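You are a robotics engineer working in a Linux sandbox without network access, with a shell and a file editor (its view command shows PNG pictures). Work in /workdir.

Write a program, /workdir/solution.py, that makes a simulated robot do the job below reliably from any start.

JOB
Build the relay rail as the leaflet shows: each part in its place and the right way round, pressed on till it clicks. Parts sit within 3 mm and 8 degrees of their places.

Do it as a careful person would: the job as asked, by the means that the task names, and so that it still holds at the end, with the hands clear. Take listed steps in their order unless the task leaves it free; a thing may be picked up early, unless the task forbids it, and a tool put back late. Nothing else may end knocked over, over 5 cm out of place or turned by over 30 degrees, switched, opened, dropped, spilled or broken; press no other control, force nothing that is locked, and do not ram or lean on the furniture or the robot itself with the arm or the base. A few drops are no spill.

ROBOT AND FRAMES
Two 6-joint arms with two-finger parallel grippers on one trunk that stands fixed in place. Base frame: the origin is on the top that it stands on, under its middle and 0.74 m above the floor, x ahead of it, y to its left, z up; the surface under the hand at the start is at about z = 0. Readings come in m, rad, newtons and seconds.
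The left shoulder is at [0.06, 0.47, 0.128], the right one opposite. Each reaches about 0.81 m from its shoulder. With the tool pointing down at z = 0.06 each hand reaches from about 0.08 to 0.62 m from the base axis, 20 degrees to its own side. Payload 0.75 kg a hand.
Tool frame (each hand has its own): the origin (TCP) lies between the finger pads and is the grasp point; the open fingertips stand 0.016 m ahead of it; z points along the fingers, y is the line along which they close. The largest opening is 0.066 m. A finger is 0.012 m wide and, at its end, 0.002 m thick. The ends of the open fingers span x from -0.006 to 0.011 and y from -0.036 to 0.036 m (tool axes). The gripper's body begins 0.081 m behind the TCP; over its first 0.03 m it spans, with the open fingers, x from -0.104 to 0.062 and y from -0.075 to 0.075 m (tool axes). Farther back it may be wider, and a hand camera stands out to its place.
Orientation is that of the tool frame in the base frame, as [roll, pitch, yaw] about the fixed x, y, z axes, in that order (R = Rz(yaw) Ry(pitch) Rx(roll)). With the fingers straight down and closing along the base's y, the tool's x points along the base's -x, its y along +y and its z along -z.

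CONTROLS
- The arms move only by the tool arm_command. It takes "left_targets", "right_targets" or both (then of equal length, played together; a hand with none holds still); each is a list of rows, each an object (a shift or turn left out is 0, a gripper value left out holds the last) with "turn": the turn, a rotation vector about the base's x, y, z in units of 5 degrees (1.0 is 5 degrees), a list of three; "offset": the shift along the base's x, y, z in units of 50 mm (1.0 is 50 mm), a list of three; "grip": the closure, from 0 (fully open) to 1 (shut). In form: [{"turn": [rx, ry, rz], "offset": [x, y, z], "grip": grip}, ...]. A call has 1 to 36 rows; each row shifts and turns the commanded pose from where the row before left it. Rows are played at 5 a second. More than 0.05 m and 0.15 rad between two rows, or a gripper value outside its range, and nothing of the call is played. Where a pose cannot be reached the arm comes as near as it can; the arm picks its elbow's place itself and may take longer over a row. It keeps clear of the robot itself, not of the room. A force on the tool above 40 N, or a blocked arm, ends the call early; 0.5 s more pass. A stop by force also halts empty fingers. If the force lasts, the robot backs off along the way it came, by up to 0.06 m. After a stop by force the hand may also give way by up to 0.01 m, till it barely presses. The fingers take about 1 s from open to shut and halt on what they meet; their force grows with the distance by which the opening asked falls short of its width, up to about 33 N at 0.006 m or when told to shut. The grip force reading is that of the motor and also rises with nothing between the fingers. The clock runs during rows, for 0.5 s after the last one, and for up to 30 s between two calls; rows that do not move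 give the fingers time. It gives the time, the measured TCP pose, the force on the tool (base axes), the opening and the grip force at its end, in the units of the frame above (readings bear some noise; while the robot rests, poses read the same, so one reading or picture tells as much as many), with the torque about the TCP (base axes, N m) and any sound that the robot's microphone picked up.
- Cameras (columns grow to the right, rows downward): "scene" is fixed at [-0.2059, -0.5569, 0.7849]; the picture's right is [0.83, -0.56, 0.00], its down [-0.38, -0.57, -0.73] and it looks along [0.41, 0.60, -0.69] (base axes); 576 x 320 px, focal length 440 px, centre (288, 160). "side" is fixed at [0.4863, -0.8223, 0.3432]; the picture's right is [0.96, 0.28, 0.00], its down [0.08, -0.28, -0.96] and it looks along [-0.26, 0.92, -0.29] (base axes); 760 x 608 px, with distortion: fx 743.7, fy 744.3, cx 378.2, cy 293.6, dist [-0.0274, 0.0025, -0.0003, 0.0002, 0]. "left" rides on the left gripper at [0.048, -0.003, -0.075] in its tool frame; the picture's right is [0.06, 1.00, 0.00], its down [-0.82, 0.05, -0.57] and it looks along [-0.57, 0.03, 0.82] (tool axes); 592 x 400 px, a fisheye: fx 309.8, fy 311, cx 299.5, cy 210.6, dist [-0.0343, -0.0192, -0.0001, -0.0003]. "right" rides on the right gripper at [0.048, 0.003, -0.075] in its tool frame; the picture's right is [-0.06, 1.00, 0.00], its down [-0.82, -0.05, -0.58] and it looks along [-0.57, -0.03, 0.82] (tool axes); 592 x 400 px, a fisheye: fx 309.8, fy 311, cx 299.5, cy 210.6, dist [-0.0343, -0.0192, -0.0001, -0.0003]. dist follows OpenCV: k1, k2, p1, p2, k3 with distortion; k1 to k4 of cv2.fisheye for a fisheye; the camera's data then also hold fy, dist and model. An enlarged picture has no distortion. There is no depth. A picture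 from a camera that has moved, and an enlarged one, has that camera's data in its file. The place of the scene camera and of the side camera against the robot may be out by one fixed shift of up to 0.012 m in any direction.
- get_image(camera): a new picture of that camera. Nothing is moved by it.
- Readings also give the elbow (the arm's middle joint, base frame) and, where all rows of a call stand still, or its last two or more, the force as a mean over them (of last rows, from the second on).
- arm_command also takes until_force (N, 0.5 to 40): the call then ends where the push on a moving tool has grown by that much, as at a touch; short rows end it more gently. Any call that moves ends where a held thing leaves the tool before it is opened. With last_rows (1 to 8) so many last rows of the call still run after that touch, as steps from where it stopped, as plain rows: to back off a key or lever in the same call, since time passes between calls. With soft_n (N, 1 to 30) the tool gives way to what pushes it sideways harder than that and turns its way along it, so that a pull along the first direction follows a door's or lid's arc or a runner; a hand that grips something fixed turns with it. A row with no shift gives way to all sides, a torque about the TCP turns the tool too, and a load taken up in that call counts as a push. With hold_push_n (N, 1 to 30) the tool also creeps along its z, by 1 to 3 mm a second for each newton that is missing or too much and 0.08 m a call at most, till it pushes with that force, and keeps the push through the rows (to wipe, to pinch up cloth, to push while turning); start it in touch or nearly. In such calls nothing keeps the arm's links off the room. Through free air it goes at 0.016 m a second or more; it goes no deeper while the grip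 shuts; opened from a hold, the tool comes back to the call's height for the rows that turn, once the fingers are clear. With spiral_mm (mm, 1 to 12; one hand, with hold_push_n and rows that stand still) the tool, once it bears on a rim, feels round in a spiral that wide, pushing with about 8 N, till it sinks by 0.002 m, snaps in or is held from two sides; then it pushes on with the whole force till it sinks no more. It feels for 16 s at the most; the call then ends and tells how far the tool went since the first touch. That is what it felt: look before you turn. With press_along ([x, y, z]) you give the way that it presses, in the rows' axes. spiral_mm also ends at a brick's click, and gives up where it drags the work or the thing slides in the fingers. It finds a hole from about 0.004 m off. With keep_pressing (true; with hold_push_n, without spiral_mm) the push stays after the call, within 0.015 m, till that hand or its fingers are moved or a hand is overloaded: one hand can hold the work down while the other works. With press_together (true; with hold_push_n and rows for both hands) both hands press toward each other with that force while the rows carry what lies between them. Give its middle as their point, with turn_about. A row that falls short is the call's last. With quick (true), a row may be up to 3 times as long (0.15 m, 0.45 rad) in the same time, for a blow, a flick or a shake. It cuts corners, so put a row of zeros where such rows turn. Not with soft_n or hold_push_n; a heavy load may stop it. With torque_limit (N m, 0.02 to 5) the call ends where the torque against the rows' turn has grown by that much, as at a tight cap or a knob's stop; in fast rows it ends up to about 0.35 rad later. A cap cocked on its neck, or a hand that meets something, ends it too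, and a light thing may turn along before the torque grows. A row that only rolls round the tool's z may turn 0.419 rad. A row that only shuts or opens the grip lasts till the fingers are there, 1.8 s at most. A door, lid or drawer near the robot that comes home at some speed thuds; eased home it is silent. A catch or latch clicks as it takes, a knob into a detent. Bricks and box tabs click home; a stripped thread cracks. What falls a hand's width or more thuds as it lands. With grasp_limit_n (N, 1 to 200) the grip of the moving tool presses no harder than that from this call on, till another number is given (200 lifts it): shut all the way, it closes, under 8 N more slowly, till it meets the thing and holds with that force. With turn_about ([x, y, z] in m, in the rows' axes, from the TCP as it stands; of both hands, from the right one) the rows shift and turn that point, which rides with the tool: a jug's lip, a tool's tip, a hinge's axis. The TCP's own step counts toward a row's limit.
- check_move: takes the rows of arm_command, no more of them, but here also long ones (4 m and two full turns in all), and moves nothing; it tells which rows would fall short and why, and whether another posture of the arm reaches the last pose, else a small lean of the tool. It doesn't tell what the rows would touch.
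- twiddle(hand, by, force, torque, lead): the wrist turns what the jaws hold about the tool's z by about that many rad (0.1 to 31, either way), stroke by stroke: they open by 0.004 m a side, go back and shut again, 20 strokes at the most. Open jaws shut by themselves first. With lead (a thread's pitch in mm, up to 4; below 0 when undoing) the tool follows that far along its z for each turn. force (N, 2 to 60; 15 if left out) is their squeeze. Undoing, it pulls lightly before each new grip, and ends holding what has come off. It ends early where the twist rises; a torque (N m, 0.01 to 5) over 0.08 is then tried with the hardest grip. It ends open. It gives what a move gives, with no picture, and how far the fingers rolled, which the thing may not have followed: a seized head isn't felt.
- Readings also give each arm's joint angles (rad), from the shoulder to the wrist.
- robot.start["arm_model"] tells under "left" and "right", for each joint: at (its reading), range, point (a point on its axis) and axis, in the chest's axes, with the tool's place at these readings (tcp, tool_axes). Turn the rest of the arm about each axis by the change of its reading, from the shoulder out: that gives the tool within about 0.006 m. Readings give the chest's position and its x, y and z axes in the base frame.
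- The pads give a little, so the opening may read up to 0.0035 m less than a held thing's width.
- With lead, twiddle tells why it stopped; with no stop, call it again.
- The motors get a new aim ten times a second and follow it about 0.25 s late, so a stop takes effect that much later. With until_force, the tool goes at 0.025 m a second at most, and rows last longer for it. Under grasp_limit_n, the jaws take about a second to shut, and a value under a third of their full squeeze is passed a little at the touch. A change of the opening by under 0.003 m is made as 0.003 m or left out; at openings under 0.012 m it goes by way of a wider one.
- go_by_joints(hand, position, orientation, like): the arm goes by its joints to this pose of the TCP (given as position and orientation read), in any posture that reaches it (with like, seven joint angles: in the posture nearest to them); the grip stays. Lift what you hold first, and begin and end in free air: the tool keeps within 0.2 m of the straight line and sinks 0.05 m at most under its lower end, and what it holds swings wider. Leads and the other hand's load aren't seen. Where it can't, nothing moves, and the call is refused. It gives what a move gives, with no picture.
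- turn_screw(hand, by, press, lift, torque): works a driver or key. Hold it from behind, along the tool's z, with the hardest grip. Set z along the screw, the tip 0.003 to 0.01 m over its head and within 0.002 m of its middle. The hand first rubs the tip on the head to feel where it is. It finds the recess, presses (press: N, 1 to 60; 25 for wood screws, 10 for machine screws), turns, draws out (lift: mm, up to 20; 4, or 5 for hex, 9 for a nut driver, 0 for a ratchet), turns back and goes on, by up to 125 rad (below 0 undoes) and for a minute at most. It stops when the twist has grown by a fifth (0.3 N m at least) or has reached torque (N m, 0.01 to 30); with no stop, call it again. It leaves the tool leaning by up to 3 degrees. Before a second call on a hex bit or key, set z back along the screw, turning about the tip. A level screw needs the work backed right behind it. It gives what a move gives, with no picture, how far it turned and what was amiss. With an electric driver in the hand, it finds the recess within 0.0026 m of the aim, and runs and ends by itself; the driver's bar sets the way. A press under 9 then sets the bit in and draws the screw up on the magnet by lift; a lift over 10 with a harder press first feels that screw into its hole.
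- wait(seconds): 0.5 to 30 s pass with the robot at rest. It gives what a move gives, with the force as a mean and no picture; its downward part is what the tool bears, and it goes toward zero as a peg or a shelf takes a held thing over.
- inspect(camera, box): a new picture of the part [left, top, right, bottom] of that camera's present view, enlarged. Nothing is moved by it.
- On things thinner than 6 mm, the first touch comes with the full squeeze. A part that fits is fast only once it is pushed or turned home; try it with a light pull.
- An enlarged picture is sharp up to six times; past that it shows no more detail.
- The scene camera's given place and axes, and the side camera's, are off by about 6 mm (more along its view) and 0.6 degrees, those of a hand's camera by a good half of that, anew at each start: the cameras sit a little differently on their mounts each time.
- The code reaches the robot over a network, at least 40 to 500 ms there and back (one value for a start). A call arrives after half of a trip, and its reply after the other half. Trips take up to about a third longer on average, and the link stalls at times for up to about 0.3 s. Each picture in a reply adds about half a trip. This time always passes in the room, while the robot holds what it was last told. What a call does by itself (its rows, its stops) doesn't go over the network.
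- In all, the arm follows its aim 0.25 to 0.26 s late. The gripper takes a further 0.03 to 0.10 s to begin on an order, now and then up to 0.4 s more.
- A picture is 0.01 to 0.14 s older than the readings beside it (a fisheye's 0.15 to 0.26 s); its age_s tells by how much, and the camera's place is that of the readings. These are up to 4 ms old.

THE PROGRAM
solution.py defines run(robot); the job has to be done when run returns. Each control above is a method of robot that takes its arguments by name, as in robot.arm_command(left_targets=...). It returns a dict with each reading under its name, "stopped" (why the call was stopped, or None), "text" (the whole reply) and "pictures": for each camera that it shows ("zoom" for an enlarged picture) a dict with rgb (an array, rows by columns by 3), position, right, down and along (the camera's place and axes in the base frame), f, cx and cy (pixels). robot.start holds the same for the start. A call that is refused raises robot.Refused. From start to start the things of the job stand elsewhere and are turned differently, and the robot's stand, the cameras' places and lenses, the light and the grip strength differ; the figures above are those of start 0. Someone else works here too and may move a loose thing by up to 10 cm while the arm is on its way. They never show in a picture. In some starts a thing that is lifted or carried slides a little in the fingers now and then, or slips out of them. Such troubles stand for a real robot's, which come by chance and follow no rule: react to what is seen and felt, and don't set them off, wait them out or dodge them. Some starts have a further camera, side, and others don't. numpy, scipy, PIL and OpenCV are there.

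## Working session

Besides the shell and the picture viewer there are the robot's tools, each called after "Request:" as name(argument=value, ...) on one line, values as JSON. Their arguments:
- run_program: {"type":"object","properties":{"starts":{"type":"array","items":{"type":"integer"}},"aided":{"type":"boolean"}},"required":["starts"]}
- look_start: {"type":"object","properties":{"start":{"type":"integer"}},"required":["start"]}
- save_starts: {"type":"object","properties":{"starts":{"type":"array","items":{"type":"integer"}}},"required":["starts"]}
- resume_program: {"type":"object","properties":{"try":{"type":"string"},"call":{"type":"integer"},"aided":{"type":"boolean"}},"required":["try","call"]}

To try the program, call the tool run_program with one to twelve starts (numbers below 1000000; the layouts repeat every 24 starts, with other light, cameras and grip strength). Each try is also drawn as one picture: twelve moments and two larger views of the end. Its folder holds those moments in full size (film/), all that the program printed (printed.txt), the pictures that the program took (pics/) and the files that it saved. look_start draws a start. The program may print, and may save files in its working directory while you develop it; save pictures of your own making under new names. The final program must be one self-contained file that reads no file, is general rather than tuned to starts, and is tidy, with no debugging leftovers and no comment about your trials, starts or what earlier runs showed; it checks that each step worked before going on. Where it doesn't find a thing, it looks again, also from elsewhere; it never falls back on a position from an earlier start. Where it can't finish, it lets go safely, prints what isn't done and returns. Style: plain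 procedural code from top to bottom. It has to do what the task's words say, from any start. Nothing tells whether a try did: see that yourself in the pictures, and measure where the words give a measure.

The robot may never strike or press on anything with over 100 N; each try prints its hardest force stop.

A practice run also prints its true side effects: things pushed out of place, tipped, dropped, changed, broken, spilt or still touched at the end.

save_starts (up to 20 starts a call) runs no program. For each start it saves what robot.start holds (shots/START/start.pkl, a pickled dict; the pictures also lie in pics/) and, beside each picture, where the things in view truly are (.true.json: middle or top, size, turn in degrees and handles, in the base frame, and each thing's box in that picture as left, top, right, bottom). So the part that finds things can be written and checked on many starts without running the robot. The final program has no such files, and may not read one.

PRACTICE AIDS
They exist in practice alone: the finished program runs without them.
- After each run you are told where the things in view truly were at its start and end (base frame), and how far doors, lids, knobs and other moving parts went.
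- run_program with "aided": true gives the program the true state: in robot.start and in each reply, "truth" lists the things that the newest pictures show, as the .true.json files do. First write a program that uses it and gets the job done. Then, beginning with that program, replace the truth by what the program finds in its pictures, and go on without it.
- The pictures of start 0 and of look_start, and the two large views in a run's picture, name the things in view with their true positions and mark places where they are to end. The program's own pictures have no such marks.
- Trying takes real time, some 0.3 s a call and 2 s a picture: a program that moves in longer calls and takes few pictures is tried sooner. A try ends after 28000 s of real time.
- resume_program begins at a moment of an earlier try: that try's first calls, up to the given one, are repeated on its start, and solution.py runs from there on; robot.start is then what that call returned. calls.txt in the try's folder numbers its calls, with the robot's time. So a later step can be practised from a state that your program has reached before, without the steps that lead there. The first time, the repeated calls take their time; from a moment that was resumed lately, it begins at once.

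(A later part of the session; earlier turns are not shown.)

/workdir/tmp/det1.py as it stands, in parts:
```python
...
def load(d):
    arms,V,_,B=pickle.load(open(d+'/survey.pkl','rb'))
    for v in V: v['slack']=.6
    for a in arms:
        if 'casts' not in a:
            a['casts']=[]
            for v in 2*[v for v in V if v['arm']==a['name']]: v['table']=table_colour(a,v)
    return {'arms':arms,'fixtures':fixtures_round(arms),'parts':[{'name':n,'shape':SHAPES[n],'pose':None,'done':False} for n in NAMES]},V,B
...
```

```bash
cd /workdir && cat src/j_handle.py src/k_main.py
```

```text
# ---------------------------------------------------------------- handling

def measure(cell, arm, part):
    """Looks closely at a loose part and round it. Returns whether it lies about where it was thought to."""
    shape, point, before = part["shape"], middle_of(part), part["pose"]
    options = (180, [radius_of(part) + 14, 120], 2 + (part["tries"] > 2), before[:3, 2] if shape["sign"] else None)
    views = look_round(cell, arm, point, *options) or look_round(cell, partner(cell, arm), point, *options)
    part["sure"] = True
    if not views:
        return True
    close, screens = [close_up(view) for view in views[::2]], screens_near(cell, point, part)
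    score, pose = laid(cell, shape, before, close, 5, screens)
    if part["hosts"] or score < 0.55:
        fresh = highest(best_pose(cell, shape, point, close[::way], True, screens) for way in (1, -1))
        score, pose = fresh if fresh[0] > score + 0.02 else (score, pose)
    log("measure", part["name"], score, dd(pose, before, shape), "gap", footing(cell, shape, pose), pose[2, :3])  # DEV
    [save_view(view, [(shape, pose)], "measure%d" % k) for k, view in enumerate(close)]  # DEV
    part["pose"] = right_way(shape, pose, close, screens)
    if score < GOOD_ENOUGH * standing(cell, 1, before, part["name"]) ** 0.3:
        cell["mistakes"].append((part["name"], point))
        lose(part, point)
    take_in(cell, views[1::2], part)
    return part["pose"] is not None and np.linalg.norm(middle_of(part) - point) < 14


def watch(cell, arm, probes):
    """Brings the other arm's camera to where it sees these points past this hand. Returns the arms that see them."""
    other, tool = partner(cell, arm), tool_of(arm)
    items = cell["fixtures"] + bodies(cell) + room_for(cell, other)[2:3]
    items += [block(carry(tool, corners)) for corners in HOUSINGS + finger_hulls(arm["opening"])]
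    screens = stack_planes([planes for item in items for planes in item["solids"][:2]])
    for distance in (240, 340):
        joints, ways = viewpoints(cell, other, probes.mean(0), distance, (0.55, 0.8, 1.05))
        masked = np.array([hidden(screens, probes, probes.mean(0) - distance * way).mean() for way in ways])
        costs = 8 * masked + 3 * (ways @ tool[:3, :3] @ SIGHT) ** 2 + 0.1 * strain(joints) + 0.5 * cell["dice"].random(len(ways))
        if any(travel(cell, other, joints[best], opening=66, rest=2) for best in np.argsort(costs)[:4] if masked[best] < 0.7):
            return [arm, other]
    return [arm]


def assembly_near(cell, point, but):
    """The edges of the plate and the mounted parts round a point, as one shape."""
    items = [(PLATE, np.eye(4))] + [(part["shape"], part["pose"]) for part in mounted(cell) if part is not but]
    whole = {key: np.concatenate([shape[key] @ pose[:3, :3].T for shape, pose in items]) for key in ("tangent", "wings", "normals")}
    whole.update({key: np.concatenate([shape[key] for shape, _ in items]) for key in ("bevel", "sides")})
    whole["edge"] = np.vstack([carry(pose, shape["edge"]) for shape, pose in items])
    near = np.linalg.norm((whole["edge"] - point)[:, :2], axis=1) < 70
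    solids = stack_planes([planes for shape, pose in items for planes in placed(shape["opaque"], pose)])
    return {key: values[near] for key, values in whole.items()} | {"middle": point, "opaque": solids}


def rail_views(cell, arms, part, pose):
    """Views of a part at or over its place, each set right by the plate and the mounted parts in it."""
    point, views = (carry(pose, part["shape"]["middle"]) + part["place"][:3, 3]) / 2, []
    assembly, screens = assembly_near(cell, point, part), screens_near(cell, point, part, [body(part["shape"], pose)])
    for arm in arms:
        view = close_up(snap(cell, arm, point, 62))
        error, score, _ = fit_pose(assembly, np.eye(4), [dict(view, slack=0.01)], 3, (np.eye(4), belief(UP, 2, 2, 0.4, 0.4)), screens)
        log("register", score, dd(error, np.eye(4), assembly))  # DEV
        views.append(dict(view, pose=inverse(error) @ view["pose"], slack=0.3) if score > 0.25 else view)
    return views


def refit(cell, part, pose, views, weight, doubt=4):
    """Fits a part that is believed to be at a pose."""
    screens = screens_near(cell, carry(pose, part["shape"]["middle"]), part)
    score, found = judge(part["shape"], pose, views, doubt, screens, (pose, weight))
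    log("refit", part["name"], score, dd(found, pose, part["shape"]))  # DEV
    return score, found


def take(cell, part, move):
    """Grips a part and lifts it. Returns whether it is in the hand."""
    arm, grasp, opening = move["arm"], move["grasp"], move["width"] + move["slack"]
    tool = part["pose"] @ grasp
    above = unit(UP - tool[2, 1] * tool[:3, 1])
    hover = joints_for(arm, shift(*HOVER * above) @ tool)
    if not (park(cell, partner(cell, arm)) and travel(cell, arm, hover, opening=opening, rest=2)):
        return False
    views = [close_up(snap(cell, arm, middle_of(part), radius_of(part) + 12))]
    suited, shown = colour_score(part["shape"], part["pose"], views, screens_near(cell, middle_of(part), part))
    score, pose = refit(cell, part, part["pose"], views, belief(UP, 1, 1.5, 3, 1.5))
    log("colour", suited, shown)  # DEV
    save_view(views[0], [(part["shape"], pose)], "take")  # DEV
    if shown > 0.3 and score < GOOD_ENOUGH * shown ** 0.5 * (1 if suited < 0.5 else 0.85 ** part["tries"]):
        return False
    part["pose"] = pose if score > 0.25 else part["pose"]
    steer(cell, arm, part["pose"] @ grasp, (15 * above, 5 * above), 1.2)
    step, closing = difference(inverse(part["pose"]) @ tool_of(arm), grasp), grasp[:3, 1]
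    if np.linalg.norm(step[:3]) < 4.5:
        grip(cell, arm, 0)
        log("take", step[:3], "width", move["width"], arm["opening"])  # DEV
        if abs(arm["opening"] + 0.9 - move["width"]) < 2.4:
            step = np.r_[step[:3] - closing * (step[:3] @ closing), closing * (step[3:] @ closing)]
            arm.update(part=part, hold=inverse(nudged(grasp, step)))
        else:
            grip(cell, arm, max(opening, arm["opening"] + 5))
    part["missed"] = [] if arm["part"] else part["missed"] + [tool_of(arm)[:3, 1]]
    rise(cell, arm, HOVER)
    return arm["part"] is part


def shove(cell, part):
    """Pushes a part a little way with the shut fingers, toward where it can be taken more easily."""
    shape, pose, obstacles, choices = part["shape"], part["pose"], cell["fixtures"] + bodies(cell, part), []
    hands = np.array([turn(0, 0, yaw * DEG) @ turn(0, (180 + lean) * DEG, 0) @ TIP for yaw in range(0, 360, 30) for lean in (0, -25, 25)])
    hands, own = {"tools": hands, "widths": np.ones(len(hands))}, body(shape, pose)
    bulk, points = carry(pose, shape["hulls"][0]), carry(pose, shape["face"][::2]) + 2 * UP
    for angle, share in itertools.product(range(0, 360, 30), (0, 0.6)):
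        way, middle = turn(0, 0, angle * DEG)[:3, 0], (middle_of(part) + bulk.mean(0)) / 2
        line = middle + share * (bulk[:, 2].max() - middle[2]) * UP - np.arange(0, 80, 2)[:, None] * way
        start = line[np.argmax(outside_by(own["solids"], line).min(1) > 11)]
        length = 5 * np.cumprod(gaps(obstacles, points + np.arange(5, 30, 5)[:, None, None] * way) > 0).sum()
        if length:
            costs = grasp_costs(cell, obstacles + [own], shift(*start), hands, 0)
            costs += sum(grasp_costs(cell, obstacles, shift(*(start + way * (length + 8) * k)), hands, 0) for k in (0.5, 1))
            after = grasp_costs(cell, obstacles, shift(*way * length) @ pose, grasps_of(shape), 14).min()
            choices.append((costs.min() / 3 + min(after, 40) - length + 8 * share + 8 * cell["dice"].random(), costs.argmin(), start, way, length))
    cost, choice, start, way, length = min(choices, key=lambda choice: choice[0], default=(NEVER, 0, UP, UP, 0))
    arm, tool = cell["arms"][choice // len(hands["tools"])], shift(*start) @ hands["tools"][choice % len(hands["tools"])]
    log("SHOVE", part["name"], arm["name"], cost, start, way, length)  # DEV
    if cost < NEVER / 4 and park(cell, partner(cell, arm)) and travel(cell, arm, joints_for(arm, shift(0, 0, HOVER) @ tool), opening=0, rest=5):
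        if steer(cell, arm, tool, (15 * UP, 5 * UP), 2, 1):
            steer(cell, arm, shift(*way * (length + 8)) @ tool, -np.arange(length + 2, 0, -6)[:, None] * way, 3, 1)
            pushed = max(0, (tool_of(arm) - tool)[:3, 3] @ way - 8)
            part.update(pose=shift(*way * pushed) @ pose, sure=False)
            glide(cell, arm, shift(*way * -5) @ tool_of(arm))
        rise(cell, arm, HOVER)
    part["missed"] = []


def check_hold(cell, arm, views):
    """Finds how the part sits in the fingers, where it may have slid or swung. Returns whether the views tell."""
    tool, part, shape = tool_of(arm), arm["part"], arm["part"]["shape"]
    screens = screens_near(cell, tool[:3, 3], part)
    fits = [refit(cell, part, tool @ arm["hold"], views, belief(tool[:3, 1], 1.5, 2, 4, 1.5))]
    for angle, drop in ((0, 0), (0, 7), (-12, 0), (12, 0), (-26, 0), (26, 0)):
        swung = shift(0, 0, -drop) @ tool @ shift(*PINCH) @ turn(0, angle * DEG, 0) @ shift(*-PINCH) @ arm["hold"]
        prior = (swung, belief(tool[:3, 1], 1.5, 10, 20, 2))
        score, pose = judge(shape, fit_pose(shape, swung, views, 9, prior, screens)[0], views, 3, screens, prior)
        fits.append((score - 0.04, pose))
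    score, pose = highest(fits)
    log("hold", score, dd(pose, tool @ arm["hold"], shape))  # DEV
    [save_view(view, [(shape, pose)] + [(h["shape"], h["pose"], (0, 255, 255)) for h in part["hosts"] if h["done"]], "hold%d" % k) for k, view in enumerate(views)]  # DEV
    if score > 0.2:
        arm["hold"] = inverse(tool) @ right_way(shape, pose, views, screens)
    return score > 0.2


def let_go(cell, arm, slack):
    part, arm["part"] = arm["part"], None
    if part:
        part["pose"] = tool_of(arm) @ arm["hold"]
        grip(cell, arm, arm["opening"] + 1 + slack)
    rise(cell, arm, HOVER)


def put_down(cell, arm, rest=None):
    """Puts the held part on the table, at the rest if that still suits the way in which it is held."""
    part = arm["part"]
    for _ in range(4):
        if arm["part"] and (rest is None or held_cost(cell, arm, rest, 12) >= NEVER):
            rest = rest_for_held(cell, arm)
        if not arm["part"] or rest is None:
            break
        if travel(cell, arm, joints_for(arm, shift(0, 0, HOVER) @ rest @ inverse(arm["hold"])), rest=2):
            point = carry(tool_of(arm) @ arm["hold"], part["shape"]["middle"])
            check_hold(cell, arm, [close_up(snap(cell, arm, point, radius_of(part) + 12))])
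            if held_cost(cell, arm, rest, 12) < NEVER:
                steer(cell, arm, shift(0, 0, -1) @ rest @ inverse(arm["hold"]), (14 * UP, 4 * UP), 3, 1)
                if not arm["part"] or height_over(arm, rest @ inverse(arm["hold"])) < 5:
                    return let_go(cell, arm, 12)
                rise(cell, arm, 25)
        rest = None
    if arm["part"]:
        drop = carry(tool_of(arm) @ arm["hold"], part["shape"]["corners"])[:, 2].min()
        steer(cell, arm, shift(0, 0, -drop) @ tool_of(arm), np.arange(drop - 5, 0, -5)[:, None] * UP, 3, 1)
    return let_go(cell, arm, 12)


def height_over(arm, tool):
    return carry(tool_of(arm) - tool, PINCH)[2]


def press(cell, arm, tool, rim, forces):
    """Bears down toward a pose, harder and harder till there is a click, then eases off without lifting.

    It gives up early where the hand stays higher than the rim. Returns whether it got below that.
    """
    clicks, part = cell["clicks"], arm["part"]
    for force in forces:
        height, arm["goal"] = height_over(arm, tool), arm["joints"]
        if cell["clicks"] > clicks or height < -5 or (height > rim and force > 10) or arm["part"] is not part:
            break
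        aim = nudged(tool_of(arm), 0.6 * difference(shift(0, 0, height - 1.5) @ tool, tool_of(arm)))
        played = drive(cell, arm, [joints_for(arm, aim)], force=force)
        log("press", force, dd(tool_of(arm) @ shift(*PINCH), tool @ shift(*PINCH)), LAST[0][arm["name"] + "_ft_force"])  # DEV
        if not played:
            break
    sunk, arm["goal"] = height_over(arm, tool) < rim or cell["clicks"] > clicks, arm["joints"]
    if arm["in_step"]:
        drive(cell, arm, [arm["joints"]], force=4)
    return sunk


def insert(cell, arm, tool, aside):
    """Lowers the held part onto the rail or into its hosts and presses it; on the rail it comes down aside of its neighbour."""
    depth = arm["part"]["depth"]
    if not steer(cell, arm, shift(aside, 0, depth + 2.5) @ tool, (9 * UP, 3.5 * UP), [0.6, 0.6, 2.5], 5):
        return False
    for height in [depth - 3, 2] if depth > 7 else [1.5]:
        arm["goal"] = arm["joints"]
        if not glide(cell, arm, shift(aside, 0, height) @ tool, 3):
            return False
        log("down", dd(tool_of(arm) @ shift(*PINCH), tool @ shift(*PINCH)))  # DEV
    if aside:
        steer(cell, arm, shift(0.3, 0, 1.8) @ tool, (), [0.8, 2, 3], 2)
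    return arm["in_step"] and press(cell, arm, tool, depth - 1.5, range(3, 32, 3))


def examine(cell, eyes, part, lift):
    """Looks whether a part sits in its place the right way round, no higher than lift, and marks it so."""
    shape, seat = part["shape"], seat_of(part)
    views = rail_views(cell, eyes, part, seat)
    score, pose = highest(refit(cell, part, shift(0, 0, z) @ seat, views, belief(UP, 4, 4, 8, 8)) for z in (0, 4))
    pose = right_way(shape, pose, views, screens_near(cell, seat[:3, 3], part))
    [save_view(view, [(shape, pose)], "done%d" % k) for k, view in enumerate(views)]  # DEV
    miss = carry(pose - part["place"], shape["middle"])
    part["done"] = bool(score > 0.15 and np.linalg.norm(miss[:2]) < 2.6 and miss[2] < lift and apart(pose, seat)[1] < 7 * DEG)
    part["pose"] = shift(miss[0], miss[1] / 2, 0) @ part["place"] if part["done"] else pose
    log("EXAMINE", part["name"], part["done"], score, miss, "clicks", cell["clicks"], len(mounted(cell)))  # DEV
    return part["done"]


def mount(cell, arm, part):
    """Brings the held part to its place, looks at both with two cameras, and presses it in; it stays in the hand if that fails."""
    last_on_rail = not part["hosts"] and not cell["parts"][part["number"] + 1]["done"]
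    aside, misses = 3.5 * last_on_rail, 0
    for _ in range(6):
        cost, extra = min(((held_cost(cell, arm, seat_of(part) @ extra, 5), extra) for extra in turns_of(part["shape"])),
                          key=lambda choice: choice[0])
        hover, hold = shift(4 * aside, 0, part["depth"] + 20) @ seat_of(part) @ extra, arm["hold"]
        log("mount cost", cost)  # DEV
        if cost >= NEVER or misses > 2 or not arm["part"] or not travel(cell, arm, joints_for(arm, hover @ inverse(hold)), rest=2):
            return
        probes = [carry(hover, part["shape"]["hulls"][0]), carry(part["place"], box(20, 30, 2) + (part["depth"] + 4) * UP)]
        eyes = watch(cell, arm, np.vstack(probes))
        views = rail_views(cell, eyes, part, tool_of(arm) @ hold)
        if not (arm["part"] and check_hold(cell, arm, views)):
            misses += 1
        elif arm["in_step"] and all(np.less(apart(inverse(arm["hold"]), inverse(hold)), (6, 8 * DEG))):
            for host in part["hosts"]:
                host["pose"] = refit(cell, host, host["pose"], views, belief(UP, 0.1, 0.4, 0.5, 0.1))[1]
            chance = unit(cell["dice"].normal(size=2)) * 0.7 * misses
            if insert(cell, arm, shift(*chance, 0) @ seat_of(part) @ extra @ inverse(arm["hold"]), aside) or not arm["part"]:
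                let_go(cell, arm, 6)
                cell["suspect"] = carry(part["place"], part["shape"]["middle"])
                examine(cell, eyes, part, part["depth"] - 1.5)
                return
            misses += 1
            rise(cell, arm, 20)
        park(cell, partner(cell, arm))


def push_home(cell, part):
    """Presses on top of a part that sits in its place, with the fingertips, and looks whether it is down."""
    top = part["place"] @ shift(0, -5 * ("socket" in part["name"]), part["shape"]["size"][2])
    opening, choices = 33 * (part["name"] == "fuse terminal"), []
    for arm, yaw, lean in itertools.product(cell["arms"], range(0, 360, 180 if opening else 90), (0, -20, 20)):
        tool = top @ turn(0, 0, yaw * DEG) @ turn(0, (180 + lean) * DEG, 0) @ TIP
        cost = strain(joints_for(arm, tool)) + crowding(cell["fixtures"] + bodies(cell, part), tool, opening + 1, 0) + abs(lean) / 4
        choices.append((cost + 2 * cell["dice"].random(), arm, tool))
    cost, arm, tool = min(choices, key=lambda choice: choice[0])
    hover = joints_for(arm, shift(0, 0, HOVER) @ tool)
    log("PUSH", part["name"], arm["name"], cost)  # DEV
    if cost < NEVER and park(cell, partner(cell, arm)) and travel(cell, arm, hover, opening=60, rest=4):
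        eyes = watch(cell, arm, carry(top, box(*part["shape"]["size"][:2], 2) + 2 * UP))
        if examine(cell, eyes, part, part["depth"] - 1.5):
            grip(cell, arm, opening)
            steer(cell, arm, shift(0, 0, 4) @ tool, (14 * UP, 6 * UP), [0.8, 0.8, 4], 3)
            press(cell, arm, tool, 12, range(4, 35, 3))
            rise(cell, arm, HOVER)
            travel(cell, arm, hover, opening=60, rest=5)
            examine(cell, eyes, part, 2.0)


def make_fast(cell):
    """Presses on the mounted parts round the last doubtful spot, till each of them has been heard to click."""
    def distance(part):
        return np.linalg.norm(middle_of(part) - cell["suspect"])

    suspects = sorted((part for part in mounted(cell) if distance(part) < 60), key=distance)
    for part in suspects[:6] + suspects[:1]:
        if cell["clicks"] < len(mounted(cell)):
            push_home(cell, part)
    cell["clicks"] = len(mounted(cell))


# ---------------------------------------------------------------- the job

RAIL_PARTS = ["end stop", "earth terminal", "neutral terminal", "line terminal", "line terminal", "fuse terminal", "power supply",
              "black socket", "blue socket", "grey socket", "end stop"]
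PLUG_INS = [("bridge", (3, 4), 0, 12), ("fuse carrier", (5,), 0, 10), ("red lamp", (7,), -19.7, 8), ("green lamp", (8,), -19.7, 8),
            ("yellow lamp", (9,), -19.7, 8), ("clear relay", (7,), 7, 8), ("orange relay", (8,), 7, 8), ("white relay", (9,), 7, 8)]


def parts_list():
    """The parts in the leaflet's order, each with its place, the parts that it plugs into, and how deep it goes."""
    parts = [{"name": name, "place": shift(x, 0, RAIL_TOP - 5), "hosts": [], "depth": 5} for name, (x, _) in zip(RAIL_PARTS, FIELDS)]
    for name, numbers, y, depth in PLUG_INS:
        hosts = [parts[number] for number in numbers]
        place = np.mean([host["place"] for host in hosts], 0) @ shift(0, y, SHAPES[hosts[0]["name"]]["size"][2] - depth)
        parts.append({"name": name, "place": place, "hosts": hosts, "depth": depth})
    for number, part in enumerate(parts):
        part.update(number=number, shape=SHAPES[part["name"]], pose=None, last_seen=None, sure=False, sought=False, done=False, tries=0, missed=[])
    return parts


def handle(cell, part, aside=False):
    """Makes one move with a loose part, to its place or to the table. Returns False where there is no way to take it."""
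    part["tries"] += 1
    for arm in cell["arms"]:
        arm["in_step"] = False
    move = plan(cell, part, aside)
    if not measure(cell, move["arm"] if move else nearer_arm(cell, middle_of(part)), part):
        return True
    move = plan(cell, part, aside) if len(part["missed"]) < 3 else None
    log("PLAN", part["name"], "aside" * aside, part["tries"], move and (move["arm"]["name"], round(float(move["cost"])), move["rest"] is None, carry(move["grasp"], PINCH), move["grasp"][:3, 2]))  # DEV
    if move and take(cell, part, move):
        if move["rest"] is None:
            mount(cell, move["arm"], part)
        if move["arm"]["part"]:
            park(cell, partner(cell, move["arm"]))
            put_down(cell, move["arm"], move["rest"])
    return move is not None


def take_stock(cell, wanted):
    """Searches for the wanted part and any that has newly gone missing, and looks closely at those that are in doubt."""
    wanted["sought"] = False
    for _ in range(3):
        search(cell, [part for part in cell["parts"] if part["pose"] is None and not part["sought"]])
        for part in lying(cell):
            if not (part["sure"] or part["done"] or part["pose"] is None):
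                log("DOUBT", part["name"])  # DEV
                measure(cell, nearer_arm(cell, middle_of(part)), part)


def free_up(cell, part):
    """For a part that can't be taken: by turns, moves the nearest loose part away, and shoves the part itself."""
    spots = np.array([middle_of(part), part["place"][:3, 3]])
    distance, number = min(((np.linalg.norm(spots - middle_of(other), axis=1).min() + 15 * other["tries"], other["number"])
                            for other in lying(cell, part) if not other["done"]), default=(NEVER, 0))
    if not (distance < 60 + 20 * part["tries"] and part["tries"] % 2 and handle(cell, cell["parts"][number], aside=True)):
        shove(cell, part)


def advance(cell, part):
    """Does the next thing that brings a part nearer to being mounted: finds it, makes room, or moves it."""
    if part["tries"] > 2:
        take_in(cell, look_at(cell, part["place"][:3, 3], 290, [150], 2))
    take_stock(cell, part)
    if part["pose"] is not None:
        first = (in_the_way(cell, part) + [part])[0]
        if not handle(cell, first, aside=first is not part):
            free_up(cell, first)


def build(cell):
    for arm in cell["arms"]:
        if not (park(cell, partner(cell, arm)) and calibrate(cell, arm)):
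            print("The plate could not be made out with the", arm["name"], "hand's camera.")
            return
    cell["fixtures"] = fixtures_round(cell["arms"])
    search(cell, cell["parts"])
    checkpoint(cell)  # DEV
    work(cell)


def work(cell):
    rounds = np.zeros(len(cell["parts"]), int)
    while (part := next((part for part in cell["parts"] if not part["done"]), None)) and rounds[part["number"]] < 32:
        rounds[part["number"]] += 1 + 3 * (part["pose"] is None)
        advance(cell, part)
        make_fast(cell)
        checkpoint(cell)  # DEV


def run(robot):
    cell = make_cell(robot)
    try:
        build(cell)
    except robot.Refused as refusal:
        print("The robot refused a call:", refusal)
    for arm in cell["arms"]:
        if arm["part"]:
            put_down(cell, arm)
    for arm in sorted(cell["arms"], key=lambda arm: -tool_of(arm)[2, 3]):
        park(cell, arm)
    missing = [part["name"] for part in cell["parts"] if not part["done"]]
    print("Not mounted: " + ", ".join(missing) if missing else "All parts are mounted.")
```

```bash
cd /workdir && cat dev/lg.sh; ls runs | tail -12; dev/lg.sh 028_start45 780 1300 'PLAN|REFUSED|route' | cut -c1-230 | head -50
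```

```text
#!/bin/bash
# lg.sh RUN FROM TO [regex]
awk -v a=$2 -v b=$3 '{n=substr($1,2)+0; if(n>=a&&n<=b)print}' /workdir/runs/$1/log.txt | grep -E "${4:-.}" | sed -E 's/array//g; s/^\[([0-9]+) [0-9]+\]/\1/; s/ +/ /g; s/\[ /[/g' | cut -c1-140 | tr '\n' ';'; echo
027_start39
027_start40
027_start41
027_start42
027_start46
028_start115
028_start44
028_start45
028_start47
028_start56
028_start58
028_start63
780 PLAN end stop 1 ('left', 10, True, ([0., 0., 40.]), ([0. , 0.64, -0.77]));781 REFUSED left [([-0.28, -0.17, 2.4 , -0.25, 1.55, 0.1 ]), ([-0.23, -0.09, 2.38, -0.29, 1.57, -0.28])] [31.84 34.89];781 no route left [-0.67 -0.47 2.
```

```bash
cd /workdir && dev/lg.sh 028_start63 200 260 | cut -c1-250 | head -60; cat dev/rec.py
```

```text
200 refit neutral terminal 0.84 [0.2 0.2 0. -0.3 -0.2 0. ];200 colour 0.99 1;201 steer 0 [0.7 -0.9 0.9];202 steer 1 [-1.2 -0.6 -3.9];203 take [-1. 1.19 -0.4 ] width 46.0 45.3;207 refit neutral terminal 0.68 [-0.2 0.3 -0.7 1.3 0.3 -0.1];207 hold 0.68 
# dev wrapper: records every reply (rec.pkl, a stream of pickles) and logs to log.txt
import pickle as _pk, time as _tm, os as _os, traceback as _tb
np.set_printoptions(precision=2,suppress=True,linewidth=200)
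_LOG=open('log.txt','w') if 'runs' in _os.getcwd() else None
_N=[0,0.0];LAST=[None]
def log(*a):
    print('[%d %.0f]'%tuple(_N),*[round(float(x),2) if isinstance(x,(float,np.floating)) else x for x in a],file=_LOG,flush=True)
class Rec:
    def __init__(s,r):
        s.r=r;s.start=r.start;s.Refused=r.Refused;s.f=open('rec.pkl','wb');_pk.dump(r.start,s.f)
    def __getattr__(s,n):
        def call(**k):
            out=getattr(s.r,n)(**k);_N[0]+=1;_N[1]=out.get('time_s',_N[1]);LAST[0]=out if n!='check_move' else LAST[0]
            keep=dict(out);keep['pictures']={c:dict(p,rgb=cv2.imencode('.png',p['rgb'],[cv2.IMWRITE_PNG_COMPRESSION,1])[1]) for c,p in out.get('pictures',{}).items()}
            _pk.dump((n,k,keep),s.f);s.f.flush()
            if n not in('inspect','get_image','check_move'):
                extra=[l for l in out['text'].split('\n') if not l.startswith(('left_','right_','time_s','chest','left joints allow','right joints allow','stops so far','stopped in'))]
                if extra or out['stopped']: log('REPLY',out['stopped'],extra)
            return out
        return call
_run=run
def run(robot):
    t=_tm.time();c=_tm.process_time()
    try: _run(Rec(robot))
    except Exception: log(_tb.format_exc());print(_tb.format_exc()[-90:])
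    print('real %.0f cpu %.0f MB %d'%(_tm.time()-t,_tm.process_time()-c,__import__('resource').getrusage(0).ru_maxrss/1024))
def checkpoint(cell,tag=''):
    c={k:v for k,v in cell.items() if k not in('robot','reply','found')};sh=[p.pop('shape') for p in cell['parts']]
    _pk.dump(c,open('cp%d.pkl'%_N[0],'wb'))
    for p,s in zip(cell['parts'],sh): p['shape']=s
    log('CHECKPOINT',tag)
def restore(robot,path):
    cell=_pk.load(open('/workdir/runs/'+path,'rb'));cell['robot']=robot;_N[0]=int(path.split('cp')[-1][:-4])
    for p in cell['parts']: p['shape']=SHAPES[p['name']];p.setdefault('missed',[])
    return cell
def save_view(view,items,name):
    im=(255*(view['rgb']/255)**.7).astype(np.uint8)
    for it in items:
        for p in outline(it[0],it[1],view)['pixels']: cv2.circle(im,tuple(np.round(p*16).astype(int).tolist()),18,it[2] if len(it)>2 else (255,0,255),-1,cv2.LINE_AA,4)
    cv2.imwrite('v%04d_%s.jpg'%(_N[0],name.replace(' ','_')),im[...,::-1])
def side_zoom(cell,point,radius=45,name='side'):
    l,r=[a['shoulder'][:3,3] for a in cell['arms']];d=l-r;B=shift(*((l+r)/2*[1,1,0]))@turn(0,0,np.arctan2(d[1],d[0])-np.pi/2)@shift(-60,0,0)
    st=_pk.load(open('/workdir/shots/%d/start.pkl'%(int(_os.getcwd().split('start')[-1].split('_')[0])%24),'rb'))['pictures'];cam='side' if 'side' in st else 'scene';p=st[cam]
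    L=carry(inverse(B@picture_pose(p)),point);u=L[:2]/L[2]*p['f']+[p['cx'],p['cy']];h=radius/L[2]*p['f']
    im=cell['robot'].inspect(camera=cam,box=[int(x) for x in np.r_[u-h,u+h]])['pictures']['zoom']['rgb']
    cv2.imwrite('v%04d_%s.jpg'%(_N[0],name),(255*(im[...,::-1]/255)**.7).astype(np.uint8))
def dd(a,b,S=None):
    m=np.eye(4) if S is None else shift(*S['middle'])
    return (difference(a@m,b@m)*[1,1,1,57.3,57.3,57.3]).round(1)
```

```bash
cd /workdir && awk '{n=substr($1,2)+0; if(n>=775&&n<=900)print}' runs/028_start45/log.txt | grep -E 'PLAN|REFUSED|route|SHOVE|take' | sed -E 's/array//g; s/ +/ /g' | cut -c1-220 | head -40
```

```text
[780 1421] PLAN end stop 1 ('left', 10, True, ([ 0., 0., 40.]), ([ 0. , 0.64, -0.77]))
[781 1421] REFUSED left [([-0.28, -0.17, 2.4 , -0.25, 1.55, 0.1 ]), ([-0.23, -0.09, 2.38, -0.29, 1.57, -0.28])] [31.84 34.89]
[781 1421] no route left [-0.67 -0.47 2.4 -0.02 1.44 1.95] [-0.22 -0.09 2.37 -0.3 1.57 -0.31]
[790 1430] PLAN end stop 2 ('left', 10, True, ([ 0., 0., 40.]), ([ 0. , 0.34, -0.94]))
[793 1435] REFUSED left [([-0.8 , -0.29, 2.44, 0. , 1.46, 0.75]), ([-0.65, -0.32, 2.46, -0.08, 1.44, 0.31])] [27.09 24.61]
[799 1444] REFUSED left [([-0.35, -0.29, 2.54, -0.23, 1.27, -0.44]), ([-0.35, -0.29, 2.54, -0.23, 1.27, -0.44])] [10.38 10.38]
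[814 1458] PLAN end stop 3 ('left', 14, True, ([ 1.35, 0. , 35.1 ]), ([ 0.34, 0. , -0.94]))
[815 1458] REFUSED left [([-0.88, -0.37, 2.48, 0.13, 1.37, 0.43]), ([-0.88, -0.36, 2.5 , 0.13, 1.37, 0.43])] [26.68 18.68]
[815 1458] no route left [-0.49 0.19 2.03 -0.09 1.78 -1.12] [-0.88 -0.36 2.5 0.13 1.37 0.43]
[837 1489] PLAN end stop 4 ('left', 15, True, ([ 1.35, 0. , 35.1 ]), ([ 0.34, 0. , -0.94]))
[838 1489] REFUSED left [([-0.87, -0.31, 2.46, 0.13, 1.43, -2.47]), ([-0.86, -0.37, 2.5 , 0.14, 1.39, -2.66])] [23.42 17.25]
[838 1489] no route left [-0.93 0.1 2.1 0.12 1.72 -1.09] [-0.86 -0.38 2.51 0.14 1.38 -2.69]
[856 1515] REFUSED left [([-1.49, -0.23, 2.44, 0.24, 1.59, -0.05]), ([-1.48, -0.32, 2.47, 0.24, 1.55, -0.11])] [23.33 20.08]
[860 1520] PLAN end stop 5 ('left', 14, True, ([ 0., 0., 40.]), ([ 0.17, 0. , -0.98]))
[861 1520] REFUSED left [([-0.78, -0.52, 2.53, 0.06, 1.3 , 0.56]), ([-0.78, -0.5 , 2.55, 0.06, 1.3 , 0.56])] [25.65 16.77]
[861 1520] no route left [-1.2 -0.61 2.53 0.24 1.43 -0.29] [-0.78 -0.5 2.55 0.06 1.3 0.56]
[882 1548] PLAN end stop 6 ('left', 16, True, ([ 1.35, 0. , 40. ]), ([ 0.5 , 0. , -0.87]))
[883 1548] REFUSED left [([-0.93, -0.25, 2.44, 0.18, 1.49, -2.78]), ([-0.93, -0.25, 2.44, 0.18, 1.49, -2.78])] [24.63 24.63]
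[883 1548] no route left [-0.96 -0.69 2.53 0.14 1.39 -0.53] [-0.93 -0.25 2.44 0.18 1.49 -2.78]
[900 1572] REFUSED left [([ 0.64, -0.14, 2.51, -0.51, 1.57, 0.4 ]), ([ 0.64, -0.14, 2.51, -0.51, 1.57, 0.4 ])] [16.24 16.24]
[900 1572] no route left [ 0.59 -0.15 2.47 -0.52 1.6 0.39] [ 0.65 -0.13 2.52 -0.51 1.56 0.41]
```

```bash
cd /workdir && awk '{n=substr($1,2)+0; if(n>=200&&n<=240)print}' runs/028_start63/log.txt | sed -E 's/array//g; s/ +/ /g' | cut -c1-330 | head -60; ls runs/028_start63 | head -30
```

```text
[200 524] refit neutral terminal 0.84 [ 0.2 0.2 0. -0.3 -0.2 0. ]
[200 524] colour 0.99 1
[201 527] steer 0 [ 0.7 -0.9 0.9]
[202 529] steer 1 [-1.2 -0.6 -3.9]
[203 531] take [-1. 1.19 -0.4 ] width 46.0 45.3
[207 544] refit neutral terminal 0.68 [-0.2 0.3 -0.7 1.3 0.3 -0.1]
[207 544] hold 0.68 [-0.2 0.2 -0.7 1.8 0.4 -0.2]
[208 547] steer 0 [0.2 0.7 0.6]
[209 549] steer 1 [-0. -0.2 -0.5]
[210 551] steer 2 [-0.1 -0.2 0.8]
[212 554] CHECKPOINT 
[219 565] measure neutral terminal 0.78 [-0.1 -0.2 -1.4 0.2 0.3 0. ] gap [-1.69] [-0. -0. 1.]
[219 565] PLAN neutral terminal 2 ('left', 0, True, ([-2.7 , 0. , 40.95]), ([ 0.17, 0. , -0.98]))
[222 576] refit neutral terminal 0.66 [ 0.1 0.4 -0.3 -0.1 -0. -0. ]
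[222 576] colour 0.98 0.73
[223 578] steer 0 [ 1. -0.5 0.4]
[224 580] steer 1 [-0.8 0.4 -0.4]
[225 582] steer 2 [-1. 0.3 -0.5]
[226 583] REPLY stopped in row 1 (left hand): the force on the tool passed its limit at 40 N (the readings are from after the stop); the commanded pose is now the measured one []
[226 583] take [-0.33 -1.03 -0.49] width 46.0 51.5
[228 587] CHECKPOINT 
[238 603] measure neutral terminal 0.78 [ -6.9 -9.4 0.5 -0.4 0.8 -163.1] gap [-1.56] [0.01 0. 1. ]
[238 603] PLAN neutral terminal 3 ('left', 9, True, ([ 2.7 , 0. , 40.95]), ([-0.17, 0. , -0.98]))
[240 608] refit neutral terminal 0.64 [-0.1 0.1 -0.6 -0.1 -0.1 -0.2]
[240 608] colour 0.98 0.73
calls.txt
cp1000.pkl
cp1040.pkl
cp1076.pkl
cp1105.pkl
cp111.pkl
cp1146.pkl
cp1185.pkl
cp1224.pkl
cp1265.pkl
cp153.pkl
cp189.pkl
cp212.pkl
cp228.pkl
cp268.pkl
cp284.pkl
cp329.pkl
cp372.pkl
cp396.pkl
cp434.pkl
cp460.pkl
cp476.pkl
cp504.pkl
cp549.pkl
cp589.pkl
cp614.pkl
cp649.pkl
cp696.pkl
cp723.pkl
cp762.pkl
```

```bash
cd /workdir && ls runs/028_start63 | grep -E 'v02[0-4]' ; cat dev/sheet.py; python dev/sheet.py 3 420 'runs/028_start63/v0219*' 'runs/028_start63/v0222*' 'runs/028_start63/v0238*' 'runs/028_start63/v0240*'; grep -n -E '^ *22[4-8]' runs/028_start63/calls.txt | cut -c1-400
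```

```text
v0200_take.jpg
v0207_hold0.jpg
v0219_measure0.jpg
v0219_measure1.jpg
v0222_take.jpg
v0238_measure0.jpg
v0238_measure1.jpg
v0238_measure2.jpg
v0240_take.jpg
import sys,glob,cv2,numpy as np
fs=[f for g in sys.argv[3:] for f in sorted(glob.glob(g))];n=int(sys.argv[1]);s=int(sys.argv[2]);ims=[]
for f in fs:
    im=cv2.resize(cv2.imread(f),(s,s),interpolation=cv2.INTER_AREA);cv2.putText(im,f.split('/')[-1][:-4],(3,13),0,.42,(0,255,255),1);ims.append(im)
ims+=[ims[0]*0]*(-len(ims)%n)
cv2.imwrite('/workdir/tmp/m.png',np.vstack([np.hstack(ims[i:i+n]) for i in range(0,len(ims),n)]))
224:224 580.3 s arm_command
225:225 581.9 s arm_command
226:226 583.4 s arm_command
227:227 584.8 s arm_command
228:228 587.2 s arm_command
```

View /workdir/tmp/m.png

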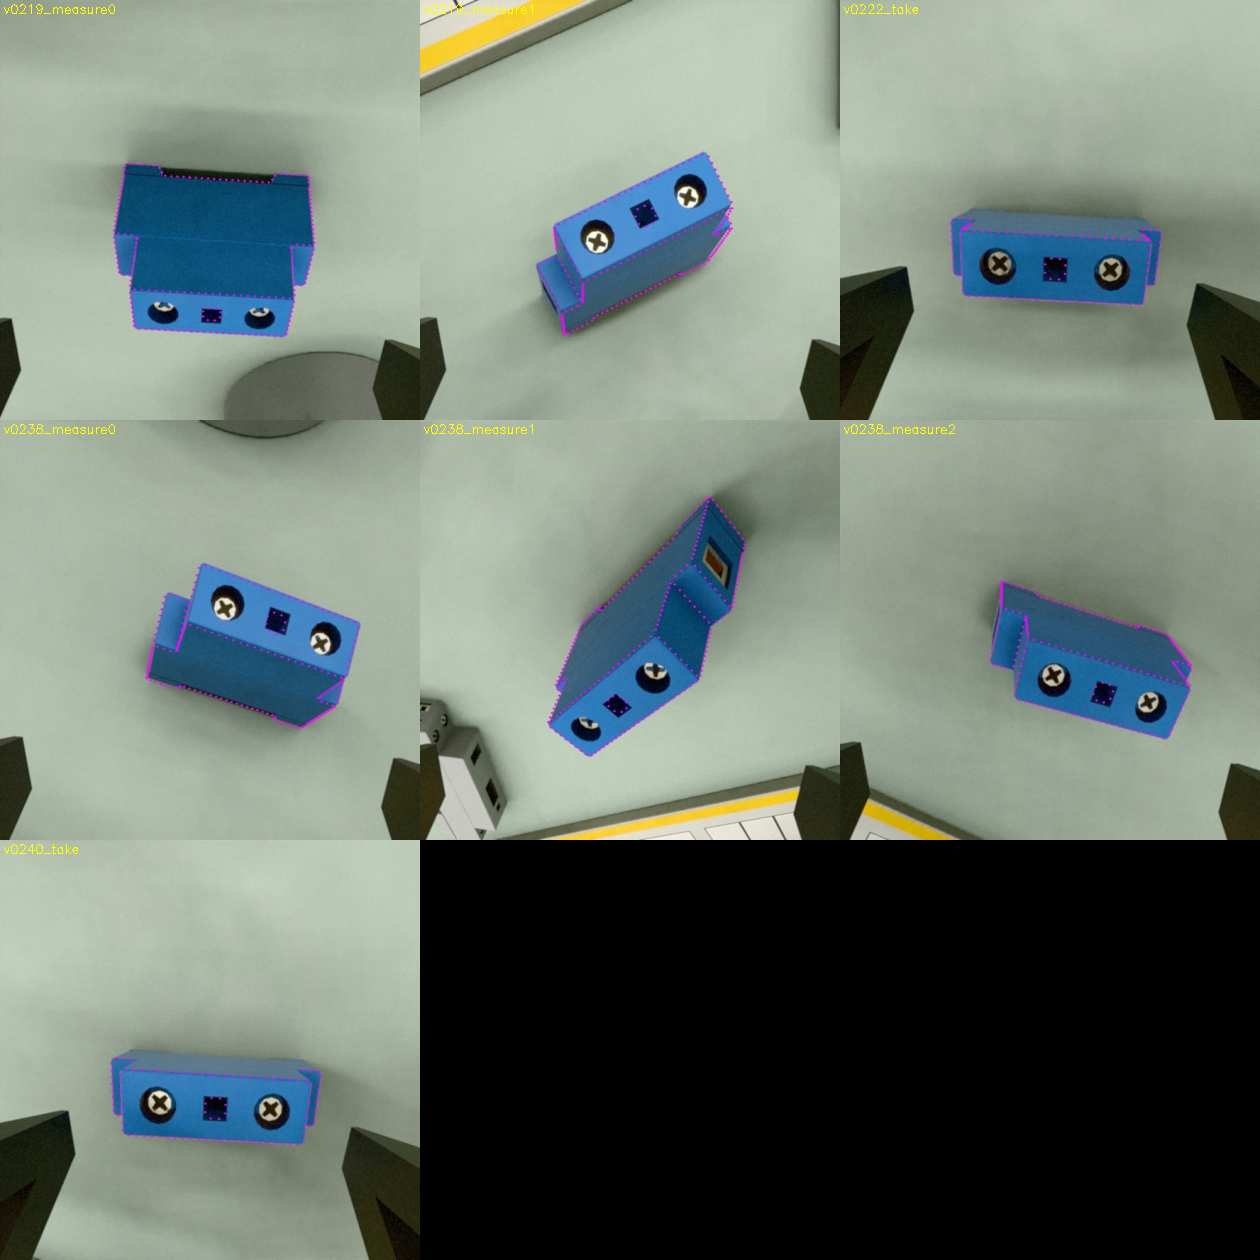

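```bash
cd /workdir && ls -la runs/028_start63/rec.pkl; cat > tmp/r63.py <<'E'
import pickle,numpy as np
f=open('/workdir/runs/028_start63/rec.pkl','rb');pickle.load(f)
for i in range(1,230):
    n,k,o=pickle.load(f)
    if i>=220 and n not in('inspect','check_move'):
        rows=k.get('left_targets') or []
        print(i,n,len(rows),[r.get('grip') for r in rows if 'grip' in r],o['time_s'],o['left_position'],o['left_ft_force'],o['left_wrist_torque'],o['left_opening'],o['left_grip_force'],o['left_joint angles'])
E
python tmp/r63.py
```

```text
-rw-r--r-- 1 agent agent 180237380 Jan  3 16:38 runs/028_start63/rec.pkl
220 arm_command 19 [0.09090909090909094] 571.1 [0.2247, 0.1079, 0.1146] [-1.2, 6.0, -0.3] [0.14, -0.09, -0.03] 0.06 0.1 [1.299, 0.099, 0.0, 1.874, -0.363, 1.047, -0.374]
221 arm_command 18 [0.09090909090909094] 575.6 [0.1405, 0.0633, 0.0857] [0.2, -0.6, 2.7] [-0.23, -0.15, 0.01] 0.06 0.1 [1.306, 0.312, 0.0, 1.642, 0.154, 1.26, 1.189]
223 arm_command 6 [] 578.4 [0.1401, 0.0626, 0.0645] [-0.4, 0.2, 4.2] [0.2, 0.0, -0.06] 0.06 0.0 [1.306, 0.344, 0.0, 1.672, 0.161, 1.201, 1.173]
224 arm_command 5 [] 580.3 [0.1408, 0.0644, 0.0537] [0.7, -1.3, 3.7] [0.26, 0.03, -0.06] 0.06 0.1 [1.302, 0.354, 0.0, 1.693, 0.162, 1.169, 1.164]
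225 arm_command 3 [] 581.9 [0.1407, 0.0647, 0.0486] [0.3, -1.3, 4.9] [0.28, -0.01, -0.08] 0.06 0.1 [1.302, 0.361, 0.0, 1.703, 0.164, 1.152, 1.164]
226 arm_command 1 [1.0] 583.4 [0.1408, 0.0645, 0.0477] [0.2, 2.5, -0.7] [-0.09, 0.07, 0.07] 0.0515 0.0 [1.302, 0.36, 0.0, 1.709, 0.166, 1.143, 1.169]
227 arm_command 1 [0.09090909090909094] 584.8 [0.141, 0.0646, 0.0476] [0.5, 0.7, 0.4] [0.03, 0.09, 0.02] 0.0596 0.0 [1.302, 0.36, 0.0, 1.709, 0.164, 1.143, 1.169]
228 arm_command 8 [] 587.2 [0.1406, 0.0654, 0.08] [1.0, -1.5, -6.3] [-0.32, 0.02, 0.07] 0.0596 0.1 [1.302, 0.318, 0.0, 1.656, 0.159, 1.246, 1.182]
229 go_by_joints 0 [] 589.2 [0.1393, 0.0696, 0.0841] [-0.7, 4.7, -3.8] [-0.22, 0.01, 0.03] 0.0596 0.1 [1.302, 0.316, 0.0, 1.646, 0.159, 1.286, 1.187]
```

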